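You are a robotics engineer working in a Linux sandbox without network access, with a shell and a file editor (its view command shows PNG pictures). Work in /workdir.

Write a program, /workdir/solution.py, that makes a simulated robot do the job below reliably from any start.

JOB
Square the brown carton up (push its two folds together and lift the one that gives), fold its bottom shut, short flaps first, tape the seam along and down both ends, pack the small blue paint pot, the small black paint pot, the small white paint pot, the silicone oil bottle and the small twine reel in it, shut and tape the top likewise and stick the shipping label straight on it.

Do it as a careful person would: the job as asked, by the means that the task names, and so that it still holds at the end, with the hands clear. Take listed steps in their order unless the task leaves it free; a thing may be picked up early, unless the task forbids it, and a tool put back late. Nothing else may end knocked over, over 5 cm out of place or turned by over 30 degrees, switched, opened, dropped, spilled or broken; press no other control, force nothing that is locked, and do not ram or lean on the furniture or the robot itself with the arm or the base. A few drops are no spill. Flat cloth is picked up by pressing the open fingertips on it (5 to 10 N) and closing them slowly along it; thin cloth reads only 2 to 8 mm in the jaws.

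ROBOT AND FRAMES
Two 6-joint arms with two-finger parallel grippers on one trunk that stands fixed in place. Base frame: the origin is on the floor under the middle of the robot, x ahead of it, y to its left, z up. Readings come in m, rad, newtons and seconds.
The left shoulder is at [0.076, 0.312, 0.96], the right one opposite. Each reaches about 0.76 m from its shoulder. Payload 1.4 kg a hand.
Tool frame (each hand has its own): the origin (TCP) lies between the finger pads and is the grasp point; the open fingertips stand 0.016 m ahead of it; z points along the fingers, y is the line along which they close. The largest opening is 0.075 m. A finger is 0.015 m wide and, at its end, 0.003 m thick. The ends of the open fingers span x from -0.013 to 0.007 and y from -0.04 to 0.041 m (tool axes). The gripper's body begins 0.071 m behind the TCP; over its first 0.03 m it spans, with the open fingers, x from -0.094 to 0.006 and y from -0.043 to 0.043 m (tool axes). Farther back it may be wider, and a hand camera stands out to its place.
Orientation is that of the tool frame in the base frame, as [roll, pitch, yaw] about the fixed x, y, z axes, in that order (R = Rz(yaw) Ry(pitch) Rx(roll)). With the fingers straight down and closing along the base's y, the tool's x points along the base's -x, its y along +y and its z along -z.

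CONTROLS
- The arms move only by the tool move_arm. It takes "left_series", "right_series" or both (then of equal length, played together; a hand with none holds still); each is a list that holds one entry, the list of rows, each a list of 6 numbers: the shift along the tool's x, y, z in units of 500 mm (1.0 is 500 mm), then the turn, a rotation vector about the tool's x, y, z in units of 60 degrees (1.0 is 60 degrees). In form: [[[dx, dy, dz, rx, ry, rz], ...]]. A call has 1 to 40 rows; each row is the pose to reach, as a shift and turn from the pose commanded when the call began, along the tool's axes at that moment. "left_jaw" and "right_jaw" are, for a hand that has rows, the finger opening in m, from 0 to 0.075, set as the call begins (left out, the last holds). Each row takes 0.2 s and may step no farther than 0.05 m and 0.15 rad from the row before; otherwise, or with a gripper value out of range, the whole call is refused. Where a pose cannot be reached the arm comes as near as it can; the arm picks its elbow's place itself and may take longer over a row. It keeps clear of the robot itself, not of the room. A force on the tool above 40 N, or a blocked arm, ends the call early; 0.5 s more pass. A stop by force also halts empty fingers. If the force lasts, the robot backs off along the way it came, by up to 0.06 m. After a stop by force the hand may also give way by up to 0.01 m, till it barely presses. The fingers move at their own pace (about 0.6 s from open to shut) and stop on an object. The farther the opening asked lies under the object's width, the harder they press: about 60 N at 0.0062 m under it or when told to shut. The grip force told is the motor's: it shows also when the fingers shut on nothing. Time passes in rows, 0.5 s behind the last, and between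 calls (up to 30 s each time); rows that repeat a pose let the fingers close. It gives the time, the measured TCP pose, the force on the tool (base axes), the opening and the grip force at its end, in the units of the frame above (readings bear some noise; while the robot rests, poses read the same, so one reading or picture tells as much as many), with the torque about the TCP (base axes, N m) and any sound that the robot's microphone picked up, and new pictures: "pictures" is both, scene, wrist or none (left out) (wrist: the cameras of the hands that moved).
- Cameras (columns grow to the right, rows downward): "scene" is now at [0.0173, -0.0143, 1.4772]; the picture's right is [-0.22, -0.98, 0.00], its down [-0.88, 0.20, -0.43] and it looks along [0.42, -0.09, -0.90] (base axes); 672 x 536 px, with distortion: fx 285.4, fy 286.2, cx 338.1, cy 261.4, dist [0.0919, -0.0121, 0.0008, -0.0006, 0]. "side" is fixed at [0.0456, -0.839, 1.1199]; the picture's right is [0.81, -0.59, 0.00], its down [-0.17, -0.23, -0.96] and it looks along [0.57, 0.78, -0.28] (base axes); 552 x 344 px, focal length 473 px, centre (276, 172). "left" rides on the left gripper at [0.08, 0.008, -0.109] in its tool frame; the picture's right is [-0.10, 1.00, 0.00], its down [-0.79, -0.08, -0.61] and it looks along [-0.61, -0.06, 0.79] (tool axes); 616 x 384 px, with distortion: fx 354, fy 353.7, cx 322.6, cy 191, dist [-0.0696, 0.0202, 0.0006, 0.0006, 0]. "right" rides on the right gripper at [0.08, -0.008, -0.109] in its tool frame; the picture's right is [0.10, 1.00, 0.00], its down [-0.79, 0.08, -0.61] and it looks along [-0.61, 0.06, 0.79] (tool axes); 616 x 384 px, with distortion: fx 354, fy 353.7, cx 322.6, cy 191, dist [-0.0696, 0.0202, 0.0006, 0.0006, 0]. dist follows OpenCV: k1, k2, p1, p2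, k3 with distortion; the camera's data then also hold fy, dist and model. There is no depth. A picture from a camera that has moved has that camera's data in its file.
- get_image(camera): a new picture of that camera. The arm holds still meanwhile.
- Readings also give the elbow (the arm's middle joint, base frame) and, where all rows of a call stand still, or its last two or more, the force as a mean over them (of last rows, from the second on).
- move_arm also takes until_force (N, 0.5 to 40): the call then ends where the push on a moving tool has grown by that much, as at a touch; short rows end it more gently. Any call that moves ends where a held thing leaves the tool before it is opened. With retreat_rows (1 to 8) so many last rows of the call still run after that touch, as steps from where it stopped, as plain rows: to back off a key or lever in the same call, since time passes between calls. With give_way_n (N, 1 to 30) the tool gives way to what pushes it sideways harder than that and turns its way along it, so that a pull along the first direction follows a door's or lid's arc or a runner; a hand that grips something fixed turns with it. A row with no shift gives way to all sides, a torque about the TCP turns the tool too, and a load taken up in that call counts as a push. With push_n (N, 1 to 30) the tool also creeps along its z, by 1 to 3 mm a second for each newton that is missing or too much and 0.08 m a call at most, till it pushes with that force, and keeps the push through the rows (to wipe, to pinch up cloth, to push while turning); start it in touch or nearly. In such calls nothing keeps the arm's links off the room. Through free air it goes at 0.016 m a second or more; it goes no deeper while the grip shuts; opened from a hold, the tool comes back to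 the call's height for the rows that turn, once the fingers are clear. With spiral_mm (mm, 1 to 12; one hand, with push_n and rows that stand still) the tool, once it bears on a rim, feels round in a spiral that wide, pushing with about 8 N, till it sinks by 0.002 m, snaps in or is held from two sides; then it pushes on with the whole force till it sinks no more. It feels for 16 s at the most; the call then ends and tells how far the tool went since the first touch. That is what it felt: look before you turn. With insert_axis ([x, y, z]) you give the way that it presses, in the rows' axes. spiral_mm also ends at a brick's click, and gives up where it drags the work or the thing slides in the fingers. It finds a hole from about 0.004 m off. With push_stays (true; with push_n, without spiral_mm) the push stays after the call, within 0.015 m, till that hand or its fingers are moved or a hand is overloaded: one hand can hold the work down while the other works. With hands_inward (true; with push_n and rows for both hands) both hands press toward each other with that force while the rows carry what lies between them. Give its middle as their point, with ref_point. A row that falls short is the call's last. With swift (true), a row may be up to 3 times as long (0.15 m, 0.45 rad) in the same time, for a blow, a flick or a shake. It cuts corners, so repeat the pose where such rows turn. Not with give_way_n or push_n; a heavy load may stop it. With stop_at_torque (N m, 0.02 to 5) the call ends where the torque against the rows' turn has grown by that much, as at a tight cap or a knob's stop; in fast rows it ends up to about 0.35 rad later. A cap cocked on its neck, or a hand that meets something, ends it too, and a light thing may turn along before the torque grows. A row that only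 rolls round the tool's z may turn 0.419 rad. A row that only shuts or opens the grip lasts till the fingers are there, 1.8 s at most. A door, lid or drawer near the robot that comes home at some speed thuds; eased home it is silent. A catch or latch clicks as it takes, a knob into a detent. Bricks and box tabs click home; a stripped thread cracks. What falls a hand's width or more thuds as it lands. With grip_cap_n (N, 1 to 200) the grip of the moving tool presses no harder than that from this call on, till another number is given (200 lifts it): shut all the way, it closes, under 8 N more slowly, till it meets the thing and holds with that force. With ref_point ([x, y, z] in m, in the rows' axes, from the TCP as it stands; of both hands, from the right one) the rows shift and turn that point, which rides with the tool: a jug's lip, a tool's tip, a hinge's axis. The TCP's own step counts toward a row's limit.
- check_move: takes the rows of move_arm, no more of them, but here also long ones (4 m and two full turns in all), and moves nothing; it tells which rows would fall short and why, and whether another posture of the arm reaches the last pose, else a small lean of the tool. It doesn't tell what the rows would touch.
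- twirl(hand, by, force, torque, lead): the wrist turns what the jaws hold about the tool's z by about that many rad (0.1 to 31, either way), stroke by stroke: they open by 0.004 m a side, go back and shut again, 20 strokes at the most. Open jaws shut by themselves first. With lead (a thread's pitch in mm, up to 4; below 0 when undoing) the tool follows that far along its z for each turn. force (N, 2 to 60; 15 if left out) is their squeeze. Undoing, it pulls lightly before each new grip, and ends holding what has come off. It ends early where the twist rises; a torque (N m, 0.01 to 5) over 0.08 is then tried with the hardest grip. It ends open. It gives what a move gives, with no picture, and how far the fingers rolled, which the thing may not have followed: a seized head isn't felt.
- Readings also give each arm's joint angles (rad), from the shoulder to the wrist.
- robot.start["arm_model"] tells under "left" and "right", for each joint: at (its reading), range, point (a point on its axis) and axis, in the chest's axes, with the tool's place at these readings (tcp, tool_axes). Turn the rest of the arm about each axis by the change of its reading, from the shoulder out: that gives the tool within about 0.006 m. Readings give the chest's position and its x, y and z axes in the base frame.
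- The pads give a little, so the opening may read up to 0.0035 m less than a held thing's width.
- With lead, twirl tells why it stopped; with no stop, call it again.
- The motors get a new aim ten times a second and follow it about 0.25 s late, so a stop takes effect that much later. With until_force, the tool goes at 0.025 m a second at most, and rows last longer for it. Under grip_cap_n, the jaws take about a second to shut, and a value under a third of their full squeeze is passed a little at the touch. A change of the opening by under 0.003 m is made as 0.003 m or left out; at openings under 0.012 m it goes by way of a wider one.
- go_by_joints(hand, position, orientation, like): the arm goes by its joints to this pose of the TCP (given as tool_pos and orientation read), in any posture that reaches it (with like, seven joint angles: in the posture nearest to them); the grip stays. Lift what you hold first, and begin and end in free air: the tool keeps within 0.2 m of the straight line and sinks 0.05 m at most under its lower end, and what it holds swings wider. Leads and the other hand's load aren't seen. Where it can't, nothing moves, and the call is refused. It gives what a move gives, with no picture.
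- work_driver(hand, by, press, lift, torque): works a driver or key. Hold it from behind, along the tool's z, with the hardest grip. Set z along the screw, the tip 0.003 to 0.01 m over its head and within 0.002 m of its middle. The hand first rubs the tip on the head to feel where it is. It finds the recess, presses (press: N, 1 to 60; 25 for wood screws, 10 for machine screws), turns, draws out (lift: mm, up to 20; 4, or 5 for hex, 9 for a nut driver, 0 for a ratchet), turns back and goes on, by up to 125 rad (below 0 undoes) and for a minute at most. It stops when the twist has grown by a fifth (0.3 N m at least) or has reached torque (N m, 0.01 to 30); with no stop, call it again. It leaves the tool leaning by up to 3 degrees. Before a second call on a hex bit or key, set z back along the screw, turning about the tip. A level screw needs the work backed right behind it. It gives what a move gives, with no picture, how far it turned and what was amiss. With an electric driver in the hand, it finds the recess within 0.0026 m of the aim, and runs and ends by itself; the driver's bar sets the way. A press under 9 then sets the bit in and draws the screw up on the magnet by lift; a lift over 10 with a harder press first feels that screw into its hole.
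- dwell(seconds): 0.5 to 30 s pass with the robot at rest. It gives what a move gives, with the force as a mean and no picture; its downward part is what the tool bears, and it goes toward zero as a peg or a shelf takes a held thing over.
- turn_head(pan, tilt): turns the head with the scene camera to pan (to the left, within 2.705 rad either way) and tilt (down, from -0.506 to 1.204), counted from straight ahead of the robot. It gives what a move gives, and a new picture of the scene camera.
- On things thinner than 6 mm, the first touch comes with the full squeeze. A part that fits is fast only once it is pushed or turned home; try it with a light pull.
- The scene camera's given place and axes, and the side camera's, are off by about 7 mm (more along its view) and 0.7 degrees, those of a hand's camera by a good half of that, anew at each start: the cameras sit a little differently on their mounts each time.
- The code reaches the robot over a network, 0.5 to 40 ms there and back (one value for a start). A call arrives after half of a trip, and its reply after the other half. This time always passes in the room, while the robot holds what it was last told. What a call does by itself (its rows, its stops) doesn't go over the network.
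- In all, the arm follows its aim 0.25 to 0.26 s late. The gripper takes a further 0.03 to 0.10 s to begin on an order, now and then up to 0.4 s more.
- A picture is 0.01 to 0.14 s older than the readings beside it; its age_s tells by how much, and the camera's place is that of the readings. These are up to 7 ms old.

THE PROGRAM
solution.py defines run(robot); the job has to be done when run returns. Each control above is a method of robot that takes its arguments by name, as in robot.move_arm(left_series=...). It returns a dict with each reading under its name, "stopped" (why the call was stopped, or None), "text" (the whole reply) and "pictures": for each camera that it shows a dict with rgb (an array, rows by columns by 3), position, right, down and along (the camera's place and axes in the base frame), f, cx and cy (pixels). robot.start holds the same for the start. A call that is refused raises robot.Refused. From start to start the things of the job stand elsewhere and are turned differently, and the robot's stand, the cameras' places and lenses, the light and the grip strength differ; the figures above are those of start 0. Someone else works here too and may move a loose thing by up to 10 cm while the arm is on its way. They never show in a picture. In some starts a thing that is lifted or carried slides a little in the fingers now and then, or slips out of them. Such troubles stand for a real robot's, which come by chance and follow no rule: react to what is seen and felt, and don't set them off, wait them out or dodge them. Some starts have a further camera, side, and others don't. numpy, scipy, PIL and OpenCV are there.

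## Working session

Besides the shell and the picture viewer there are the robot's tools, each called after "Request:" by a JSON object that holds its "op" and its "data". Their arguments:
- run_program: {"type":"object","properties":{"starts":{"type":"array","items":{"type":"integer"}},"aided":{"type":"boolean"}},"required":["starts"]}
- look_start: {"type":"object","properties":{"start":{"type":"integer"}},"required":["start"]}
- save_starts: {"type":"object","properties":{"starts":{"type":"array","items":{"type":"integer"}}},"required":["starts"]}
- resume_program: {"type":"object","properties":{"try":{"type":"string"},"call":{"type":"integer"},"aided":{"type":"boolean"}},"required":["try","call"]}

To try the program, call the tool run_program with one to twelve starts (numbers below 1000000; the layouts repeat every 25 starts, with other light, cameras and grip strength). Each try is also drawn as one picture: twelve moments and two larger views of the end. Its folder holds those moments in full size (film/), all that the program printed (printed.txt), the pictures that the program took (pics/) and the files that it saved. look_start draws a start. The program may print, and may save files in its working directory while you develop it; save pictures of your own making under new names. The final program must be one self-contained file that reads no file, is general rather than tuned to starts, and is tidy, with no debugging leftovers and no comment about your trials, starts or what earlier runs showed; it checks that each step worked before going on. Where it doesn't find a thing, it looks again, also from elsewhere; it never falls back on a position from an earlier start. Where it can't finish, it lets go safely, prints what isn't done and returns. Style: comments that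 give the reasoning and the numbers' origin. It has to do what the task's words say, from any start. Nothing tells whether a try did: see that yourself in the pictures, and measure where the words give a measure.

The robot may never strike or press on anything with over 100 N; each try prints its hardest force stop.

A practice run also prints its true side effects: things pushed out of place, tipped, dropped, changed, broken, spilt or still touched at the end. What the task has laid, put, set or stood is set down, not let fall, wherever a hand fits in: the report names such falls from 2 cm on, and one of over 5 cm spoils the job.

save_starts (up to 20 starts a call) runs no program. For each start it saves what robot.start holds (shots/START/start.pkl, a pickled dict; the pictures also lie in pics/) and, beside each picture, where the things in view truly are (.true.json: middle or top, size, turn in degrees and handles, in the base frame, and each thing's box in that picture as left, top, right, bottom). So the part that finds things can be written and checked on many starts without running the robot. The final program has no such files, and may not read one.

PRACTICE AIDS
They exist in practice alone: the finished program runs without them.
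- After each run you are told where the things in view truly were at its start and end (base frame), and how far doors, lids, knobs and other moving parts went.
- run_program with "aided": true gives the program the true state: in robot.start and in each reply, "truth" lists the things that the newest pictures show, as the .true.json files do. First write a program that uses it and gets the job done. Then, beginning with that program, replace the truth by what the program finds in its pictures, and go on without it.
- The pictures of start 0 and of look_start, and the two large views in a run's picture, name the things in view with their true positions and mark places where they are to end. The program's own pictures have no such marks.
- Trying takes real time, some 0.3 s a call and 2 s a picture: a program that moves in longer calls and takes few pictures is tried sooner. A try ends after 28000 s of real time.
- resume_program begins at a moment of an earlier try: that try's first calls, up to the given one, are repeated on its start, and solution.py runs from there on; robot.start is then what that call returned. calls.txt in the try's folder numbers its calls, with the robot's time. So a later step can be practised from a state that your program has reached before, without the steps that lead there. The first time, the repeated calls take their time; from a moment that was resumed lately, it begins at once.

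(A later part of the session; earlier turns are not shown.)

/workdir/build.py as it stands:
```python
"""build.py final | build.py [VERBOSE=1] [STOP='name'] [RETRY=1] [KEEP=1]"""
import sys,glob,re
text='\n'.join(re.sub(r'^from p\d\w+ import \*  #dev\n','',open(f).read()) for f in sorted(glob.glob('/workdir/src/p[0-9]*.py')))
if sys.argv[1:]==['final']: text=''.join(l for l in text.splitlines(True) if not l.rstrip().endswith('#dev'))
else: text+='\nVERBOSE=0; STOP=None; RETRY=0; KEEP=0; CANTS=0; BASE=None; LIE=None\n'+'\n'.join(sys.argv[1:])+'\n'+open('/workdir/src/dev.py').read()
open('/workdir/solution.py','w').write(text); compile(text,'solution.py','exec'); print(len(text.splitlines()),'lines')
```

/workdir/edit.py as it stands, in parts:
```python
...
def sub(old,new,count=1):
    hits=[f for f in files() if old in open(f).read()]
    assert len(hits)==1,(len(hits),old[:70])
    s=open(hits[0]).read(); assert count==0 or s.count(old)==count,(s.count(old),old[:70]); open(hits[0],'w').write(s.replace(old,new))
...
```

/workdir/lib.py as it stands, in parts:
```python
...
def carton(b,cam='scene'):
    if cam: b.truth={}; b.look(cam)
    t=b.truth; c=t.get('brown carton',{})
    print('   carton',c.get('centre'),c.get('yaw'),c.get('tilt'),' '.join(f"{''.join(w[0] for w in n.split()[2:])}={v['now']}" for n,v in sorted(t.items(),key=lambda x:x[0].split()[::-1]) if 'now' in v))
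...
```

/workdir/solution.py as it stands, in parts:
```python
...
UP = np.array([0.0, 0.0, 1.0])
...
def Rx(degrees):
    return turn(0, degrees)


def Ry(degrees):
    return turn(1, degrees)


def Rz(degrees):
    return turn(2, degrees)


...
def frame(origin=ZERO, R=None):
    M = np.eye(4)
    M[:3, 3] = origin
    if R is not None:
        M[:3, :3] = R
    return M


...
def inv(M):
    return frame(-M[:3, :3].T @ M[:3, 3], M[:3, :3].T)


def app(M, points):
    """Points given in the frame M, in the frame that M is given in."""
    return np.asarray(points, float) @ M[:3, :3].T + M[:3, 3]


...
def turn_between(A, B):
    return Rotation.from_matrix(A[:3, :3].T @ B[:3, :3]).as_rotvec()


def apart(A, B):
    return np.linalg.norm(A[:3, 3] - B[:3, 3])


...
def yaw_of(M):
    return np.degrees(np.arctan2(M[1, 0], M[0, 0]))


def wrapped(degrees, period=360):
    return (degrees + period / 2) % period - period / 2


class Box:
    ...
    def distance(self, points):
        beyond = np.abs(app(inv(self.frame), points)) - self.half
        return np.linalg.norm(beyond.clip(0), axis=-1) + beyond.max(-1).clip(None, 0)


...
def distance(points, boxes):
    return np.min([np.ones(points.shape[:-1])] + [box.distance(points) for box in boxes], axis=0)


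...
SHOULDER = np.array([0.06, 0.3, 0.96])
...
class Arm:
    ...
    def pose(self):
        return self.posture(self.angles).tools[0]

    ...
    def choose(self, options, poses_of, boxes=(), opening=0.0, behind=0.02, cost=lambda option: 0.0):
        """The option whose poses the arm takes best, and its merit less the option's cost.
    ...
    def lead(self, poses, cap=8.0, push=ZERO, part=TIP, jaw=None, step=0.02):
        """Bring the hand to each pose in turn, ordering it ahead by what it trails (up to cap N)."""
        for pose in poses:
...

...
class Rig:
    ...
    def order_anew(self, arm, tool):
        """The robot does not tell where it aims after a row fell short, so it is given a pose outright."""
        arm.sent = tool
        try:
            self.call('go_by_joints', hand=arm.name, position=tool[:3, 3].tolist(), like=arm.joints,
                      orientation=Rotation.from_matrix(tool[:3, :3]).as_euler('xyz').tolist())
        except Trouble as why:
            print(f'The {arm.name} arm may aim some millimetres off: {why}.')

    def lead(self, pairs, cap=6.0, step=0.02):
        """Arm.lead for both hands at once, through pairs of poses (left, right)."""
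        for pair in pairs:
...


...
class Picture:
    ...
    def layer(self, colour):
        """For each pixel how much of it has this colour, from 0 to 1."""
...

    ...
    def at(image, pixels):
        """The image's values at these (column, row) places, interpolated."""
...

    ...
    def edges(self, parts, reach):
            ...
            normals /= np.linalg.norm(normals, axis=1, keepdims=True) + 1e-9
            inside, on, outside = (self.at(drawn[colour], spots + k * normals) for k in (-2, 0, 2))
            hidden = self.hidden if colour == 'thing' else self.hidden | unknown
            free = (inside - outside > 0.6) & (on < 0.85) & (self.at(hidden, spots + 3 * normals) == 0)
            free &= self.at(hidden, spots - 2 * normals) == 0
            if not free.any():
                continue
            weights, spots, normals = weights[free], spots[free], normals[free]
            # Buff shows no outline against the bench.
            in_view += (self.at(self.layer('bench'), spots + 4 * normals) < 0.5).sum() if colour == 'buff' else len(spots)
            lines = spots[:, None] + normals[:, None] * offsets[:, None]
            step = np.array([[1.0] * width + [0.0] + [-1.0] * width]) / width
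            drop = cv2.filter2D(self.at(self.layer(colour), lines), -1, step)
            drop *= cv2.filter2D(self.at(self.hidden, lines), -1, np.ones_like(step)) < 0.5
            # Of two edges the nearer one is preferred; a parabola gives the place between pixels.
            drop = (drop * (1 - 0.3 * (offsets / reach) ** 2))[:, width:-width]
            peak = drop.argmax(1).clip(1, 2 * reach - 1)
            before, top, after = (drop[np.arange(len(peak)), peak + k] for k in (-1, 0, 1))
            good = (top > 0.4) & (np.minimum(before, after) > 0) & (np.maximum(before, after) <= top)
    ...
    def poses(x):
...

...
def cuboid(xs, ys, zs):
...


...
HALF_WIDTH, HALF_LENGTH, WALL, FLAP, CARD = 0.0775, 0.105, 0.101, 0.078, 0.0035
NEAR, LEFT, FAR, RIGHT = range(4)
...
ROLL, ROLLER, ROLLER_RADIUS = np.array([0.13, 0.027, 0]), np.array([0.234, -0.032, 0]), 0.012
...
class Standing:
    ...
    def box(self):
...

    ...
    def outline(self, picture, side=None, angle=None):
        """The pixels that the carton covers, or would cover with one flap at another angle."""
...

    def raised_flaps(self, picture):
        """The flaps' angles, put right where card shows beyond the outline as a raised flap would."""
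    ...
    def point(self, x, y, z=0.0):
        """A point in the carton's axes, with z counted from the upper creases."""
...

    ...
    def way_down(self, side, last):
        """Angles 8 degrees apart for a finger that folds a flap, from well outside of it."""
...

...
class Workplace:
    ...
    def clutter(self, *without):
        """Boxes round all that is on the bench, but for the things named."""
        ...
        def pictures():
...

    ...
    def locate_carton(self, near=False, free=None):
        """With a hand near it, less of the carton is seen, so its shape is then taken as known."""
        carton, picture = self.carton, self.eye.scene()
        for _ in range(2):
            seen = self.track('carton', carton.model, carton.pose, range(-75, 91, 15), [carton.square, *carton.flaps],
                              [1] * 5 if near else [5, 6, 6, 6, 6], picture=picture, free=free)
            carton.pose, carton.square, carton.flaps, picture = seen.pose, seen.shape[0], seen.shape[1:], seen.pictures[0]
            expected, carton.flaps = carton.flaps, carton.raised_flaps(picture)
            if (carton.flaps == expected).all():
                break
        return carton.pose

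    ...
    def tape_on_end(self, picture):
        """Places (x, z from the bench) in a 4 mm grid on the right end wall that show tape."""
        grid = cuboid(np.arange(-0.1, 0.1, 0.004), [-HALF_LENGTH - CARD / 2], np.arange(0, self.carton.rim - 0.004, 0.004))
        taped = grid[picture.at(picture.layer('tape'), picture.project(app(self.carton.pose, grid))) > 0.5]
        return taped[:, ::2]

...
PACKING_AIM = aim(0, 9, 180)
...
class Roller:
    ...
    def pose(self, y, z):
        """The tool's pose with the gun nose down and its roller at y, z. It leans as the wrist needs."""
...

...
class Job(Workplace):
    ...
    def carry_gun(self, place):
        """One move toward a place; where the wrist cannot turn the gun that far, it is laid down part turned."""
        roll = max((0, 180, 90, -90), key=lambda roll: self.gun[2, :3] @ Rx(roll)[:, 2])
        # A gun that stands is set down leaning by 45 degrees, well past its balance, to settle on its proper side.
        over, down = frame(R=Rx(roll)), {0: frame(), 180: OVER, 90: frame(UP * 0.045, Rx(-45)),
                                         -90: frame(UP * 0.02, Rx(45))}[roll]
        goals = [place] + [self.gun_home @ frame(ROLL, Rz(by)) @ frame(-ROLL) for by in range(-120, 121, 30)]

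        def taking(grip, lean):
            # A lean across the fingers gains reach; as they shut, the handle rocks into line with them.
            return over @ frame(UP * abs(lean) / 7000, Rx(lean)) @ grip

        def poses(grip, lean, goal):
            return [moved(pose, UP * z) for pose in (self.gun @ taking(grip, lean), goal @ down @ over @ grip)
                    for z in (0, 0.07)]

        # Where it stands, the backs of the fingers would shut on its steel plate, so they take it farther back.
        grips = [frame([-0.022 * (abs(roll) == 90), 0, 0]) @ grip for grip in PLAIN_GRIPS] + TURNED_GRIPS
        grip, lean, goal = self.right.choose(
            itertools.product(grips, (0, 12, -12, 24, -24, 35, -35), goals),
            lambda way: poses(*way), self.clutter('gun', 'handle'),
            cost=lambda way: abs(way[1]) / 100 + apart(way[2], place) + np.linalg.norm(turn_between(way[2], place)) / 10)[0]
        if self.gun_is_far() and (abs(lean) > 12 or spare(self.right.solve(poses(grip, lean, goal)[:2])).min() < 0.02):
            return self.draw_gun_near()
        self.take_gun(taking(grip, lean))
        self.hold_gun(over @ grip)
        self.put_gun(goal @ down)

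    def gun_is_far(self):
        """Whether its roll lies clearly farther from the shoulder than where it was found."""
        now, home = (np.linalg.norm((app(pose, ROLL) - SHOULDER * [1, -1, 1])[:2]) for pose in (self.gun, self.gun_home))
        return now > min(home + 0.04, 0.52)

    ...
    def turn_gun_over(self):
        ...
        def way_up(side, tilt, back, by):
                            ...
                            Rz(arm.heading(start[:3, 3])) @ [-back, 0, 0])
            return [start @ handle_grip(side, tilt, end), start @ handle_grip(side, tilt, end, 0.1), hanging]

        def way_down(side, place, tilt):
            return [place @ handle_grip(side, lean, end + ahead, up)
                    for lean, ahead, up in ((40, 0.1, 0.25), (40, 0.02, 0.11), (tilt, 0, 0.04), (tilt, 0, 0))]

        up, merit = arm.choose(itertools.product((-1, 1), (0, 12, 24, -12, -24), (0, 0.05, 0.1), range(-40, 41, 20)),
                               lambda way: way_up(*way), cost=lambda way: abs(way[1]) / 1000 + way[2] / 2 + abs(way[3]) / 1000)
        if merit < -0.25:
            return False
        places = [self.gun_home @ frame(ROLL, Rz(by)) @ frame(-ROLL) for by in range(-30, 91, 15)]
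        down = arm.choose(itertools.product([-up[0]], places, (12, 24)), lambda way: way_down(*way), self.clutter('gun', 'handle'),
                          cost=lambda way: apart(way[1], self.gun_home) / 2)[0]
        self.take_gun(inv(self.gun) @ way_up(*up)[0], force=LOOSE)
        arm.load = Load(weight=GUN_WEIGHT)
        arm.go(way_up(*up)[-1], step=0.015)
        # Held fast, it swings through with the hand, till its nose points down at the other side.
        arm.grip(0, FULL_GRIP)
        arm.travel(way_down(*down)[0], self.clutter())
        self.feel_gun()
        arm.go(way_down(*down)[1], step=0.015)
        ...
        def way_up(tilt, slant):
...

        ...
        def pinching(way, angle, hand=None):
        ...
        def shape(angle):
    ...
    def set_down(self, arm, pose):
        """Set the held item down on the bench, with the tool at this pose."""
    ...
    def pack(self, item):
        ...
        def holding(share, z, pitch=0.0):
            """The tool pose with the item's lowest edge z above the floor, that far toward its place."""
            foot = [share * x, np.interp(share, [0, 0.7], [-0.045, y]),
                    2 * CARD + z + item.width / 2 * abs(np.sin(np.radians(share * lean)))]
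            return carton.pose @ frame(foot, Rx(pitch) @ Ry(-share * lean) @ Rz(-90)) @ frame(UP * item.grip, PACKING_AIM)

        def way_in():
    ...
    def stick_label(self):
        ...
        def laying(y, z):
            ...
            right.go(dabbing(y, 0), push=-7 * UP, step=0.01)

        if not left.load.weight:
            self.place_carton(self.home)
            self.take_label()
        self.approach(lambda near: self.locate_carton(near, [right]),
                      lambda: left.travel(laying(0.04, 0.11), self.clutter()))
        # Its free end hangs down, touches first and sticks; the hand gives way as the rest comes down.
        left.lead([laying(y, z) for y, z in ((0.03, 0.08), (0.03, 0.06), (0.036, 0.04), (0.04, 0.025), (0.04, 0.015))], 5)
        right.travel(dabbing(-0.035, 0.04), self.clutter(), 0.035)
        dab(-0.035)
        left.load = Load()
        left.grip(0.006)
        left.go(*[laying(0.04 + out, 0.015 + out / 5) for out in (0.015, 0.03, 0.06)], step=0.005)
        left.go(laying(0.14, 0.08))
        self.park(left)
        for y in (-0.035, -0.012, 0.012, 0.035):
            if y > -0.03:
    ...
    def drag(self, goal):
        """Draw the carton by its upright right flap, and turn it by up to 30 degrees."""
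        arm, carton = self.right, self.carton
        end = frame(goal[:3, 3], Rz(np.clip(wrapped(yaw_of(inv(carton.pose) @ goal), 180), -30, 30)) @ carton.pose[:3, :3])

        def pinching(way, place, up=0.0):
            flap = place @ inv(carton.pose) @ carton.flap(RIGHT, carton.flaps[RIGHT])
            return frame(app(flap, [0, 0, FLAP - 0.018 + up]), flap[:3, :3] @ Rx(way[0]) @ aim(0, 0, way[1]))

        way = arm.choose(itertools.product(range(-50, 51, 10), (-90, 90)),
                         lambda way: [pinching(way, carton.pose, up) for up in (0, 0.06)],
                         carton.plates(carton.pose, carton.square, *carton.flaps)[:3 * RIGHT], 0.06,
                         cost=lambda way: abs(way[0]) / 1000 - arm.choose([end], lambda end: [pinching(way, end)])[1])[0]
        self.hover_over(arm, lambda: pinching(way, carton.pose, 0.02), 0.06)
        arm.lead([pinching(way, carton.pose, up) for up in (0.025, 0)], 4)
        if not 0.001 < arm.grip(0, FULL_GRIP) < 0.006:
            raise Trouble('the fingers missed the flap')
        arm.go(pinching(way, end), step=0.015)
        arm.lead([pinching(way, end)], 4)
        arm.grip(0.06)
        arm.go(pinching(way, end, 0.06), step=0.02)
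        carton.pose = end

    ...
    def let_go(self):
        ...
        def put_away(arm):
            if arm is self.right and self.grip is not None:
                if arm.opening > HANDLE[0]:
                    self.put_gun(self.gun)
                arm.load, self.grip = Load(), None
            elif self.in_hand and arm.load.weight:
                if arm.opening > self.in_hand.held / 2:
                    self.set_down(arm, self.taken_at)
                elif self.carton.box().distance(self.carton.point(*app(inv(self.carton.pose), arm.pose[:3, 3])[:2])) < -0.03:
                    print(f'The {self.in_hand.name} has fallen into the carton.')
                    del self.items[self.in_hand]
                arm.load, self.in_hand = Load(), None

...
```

```bash
cd /workdir; cat > /tmp/e.py <<'E'
from edit import *
sub("""            # Buff shows no outline against the bench.
            in_view += (self.at(self.layer('bench'), spots + 4 * normals) < 0.5).sum() if colour == 'buff' else len(spots)
""","""            in_view += len(spots)
            if colour == 'buff':
                # Against the bench it shows no outline.
                in_view -= (self.at(self.layer('bench'), spots + 4 * normals) > 0.5).sum()
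""")
sub("""            carton.pose, carton.square, carton.flaps, picture = seen.pose, seen.shape[0], seen.shape[1:], seen.pictures[0]
            expected, carton.flaps = carton.flaps, carton.raised_flaps(picture)
""","""            carton.pose, carton.square, carton.flaps = seen.pose, seen.shape[0], seen.shape[1:]
            picture, expected = seen.pictures[0], carton.flaps
            carton.flaps = carton.raised_flaps(picture)
""")
sub("""        grid = cuboid(np.arange(-0.1, 0.1, 0.004), [-HALF_LENGTH - CARD / 2], np.arange(0, self.carton.rim - 0.004, 0.004))
""","""        grid = cuboid(np.arange(-0.1, 0.1, 0.004), [-HALF_LENGTH - CARD / 2],
                      np.arange(0, self.carton.rim - 0.004, 0.004))
""")
sub("""        # Where it stands, the backs""","""        def cost(grip, lean, goal):
            return abs(lean) / 100 + apart(goal, place) + np.linalg.norm(turn_between(goal, place)) / 10

        # Where it stands, the backs""")
sub("""            lambda way: poses(*way), self.clutter('gun', 'handle'),
            cost=lambda way: abs(way[1]) / 100 + apart(way[2], place) + np.linalg.norm(turn_between(way[2], place)) / 10)[0]
""","""            lambda way: poses(*way), self.clutter('gun', 'handle'), cost=lambda way: cost(*way))[0]
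""")
sub("""        now, home = (np.linalg.norm((app(pose, ROLL) - SHOULDER * [1, -1, 1])[:2]) for pose in (self.gun, self.gun_home))
""","""        shoulder = SHOULDER * [1, -1, 1]
        now, home = (np.linalg.norm((app(pose, ROLL) - shoulder)[:2]) for pose in (self.gun, self.gun_home))
""")
sub("""                               lambda way: way_up(*way), cost=lambda way: abs(way[1]) / 1000 + way[2] / 2 + abs(way[3]) / 1000)
""","""                               lambda way: way_up(*way),
                               cost=lambda way: abs(way[1]) / 1000 + way[2] / 2 + abs(way[3]) / 1000)
""")
sub("""        down = arm.choose(itertools.product([-up[0]], places, (12, 24)), lambda way: way_down(*way), self.clutter('gun', 'handle'),
                          cost=""","""        down = arm.choose(itertools.product([-up[0]], places, (12, 24)), lambda way: way_down(*way),
                          self.clutter('gun', 'handle'), cost=""")
sub("""            return carton.pose @ frame(foot, Rx(pitch) @ Ry(-share * lean) @ Rz(-90)) @ frame(UP * item.grip, PACKING_AIM)
""","""            R = Rx(pitch) @ Ry(-share * lean) @ Rz(-90)
            return carton.pose @ frame(foot, R) @ frame(UP * item.grip, PACKING_AIM)
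""")
sub("""        left.lead([laying(y, z) for y, z in ((0.03, 0.08), (0.03, 0.06), (0.036, 0.04), (0.04, 0.025), (0.04, 0.015))], 5)
""","""        way = (0.03, 0.08), (0.03, 0.06), (0.036, 0.04), (0.04, 0.025), (0.04, 0.015)
        left.lead([laying(y, z) for y, z in way], 5)
""")
sub("""        end = frame(goal[:3, 3], Rz(np.clip(wrapped(yaw_of(inv(carton.pose) @ goal), 180), -30, 30)) @ carton.pose[:3, :3])
""","""        by = np.clip(wrapped(yaw_of(inv(carton.pose) @ goal), 180), -30, 30)
        end = frame(goal[:3, 3], Rz(by) @ carton.pose[:3, :3])
""")
sub("""        way = arm.choose(itertools.product(range(-50, 51, 10), (-90, 90)),
""","""        def cost(way):
            return abs(way[0]) / 1000 - arm.choose([end], lambda end: [pinching(way, end)])[1]

        way = arm.choose(itertools.product(range(-50, 51, 10), (-90, 90)),
""")
sub("""[:3 * RIGHT], 0.06,
                         cost=lambda way: abs(way[0]) / 1000 - arm.choose([end], lambda end: [pinching(way, end)])[1])[0]
""","""[:3 * RIGHT], 0.06, cost=cost)[0]
""")
sub("""                if arm.opening > self.in_hand.held / 2:
                    self.set_down(arm, self.taken_at)
                elif self.carton.box().distance(self.carton.point(*app(inv(self.carton.pose), arm.pose[:3, 3])[:2])) < -0.03:
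""","""                x, y, _ = np.abs(app(inv(self.carton.pose), arm.pose[:3, 3]))
                if arm.opening > self.in_hand.held / 2:
                    self.set_down(arm, self.taken_at)
                elif x < HALF_WIDTH - 0.025 and y < HALF_LENGTH - 0.025:
""")
sub("""            except Trouble as why:
                print(f'Could not {name}: {why}.')""","""            except (Trouble, ValueError) as why:  # the latter from a fit that had nothing to go by
                print(f'Could not {name}: {why}.')""")
E
PYTHONPATH=. python /tmp/e.py; python build.py final;  awk 'length>120{print FILENAME": "FNR": "length": "$0}' solution.py; python build.py VERBOSE=1 RETRY=1; cp -r src /tmp/src_ctx26a
```

```text
2820 lines
3071 lines
```

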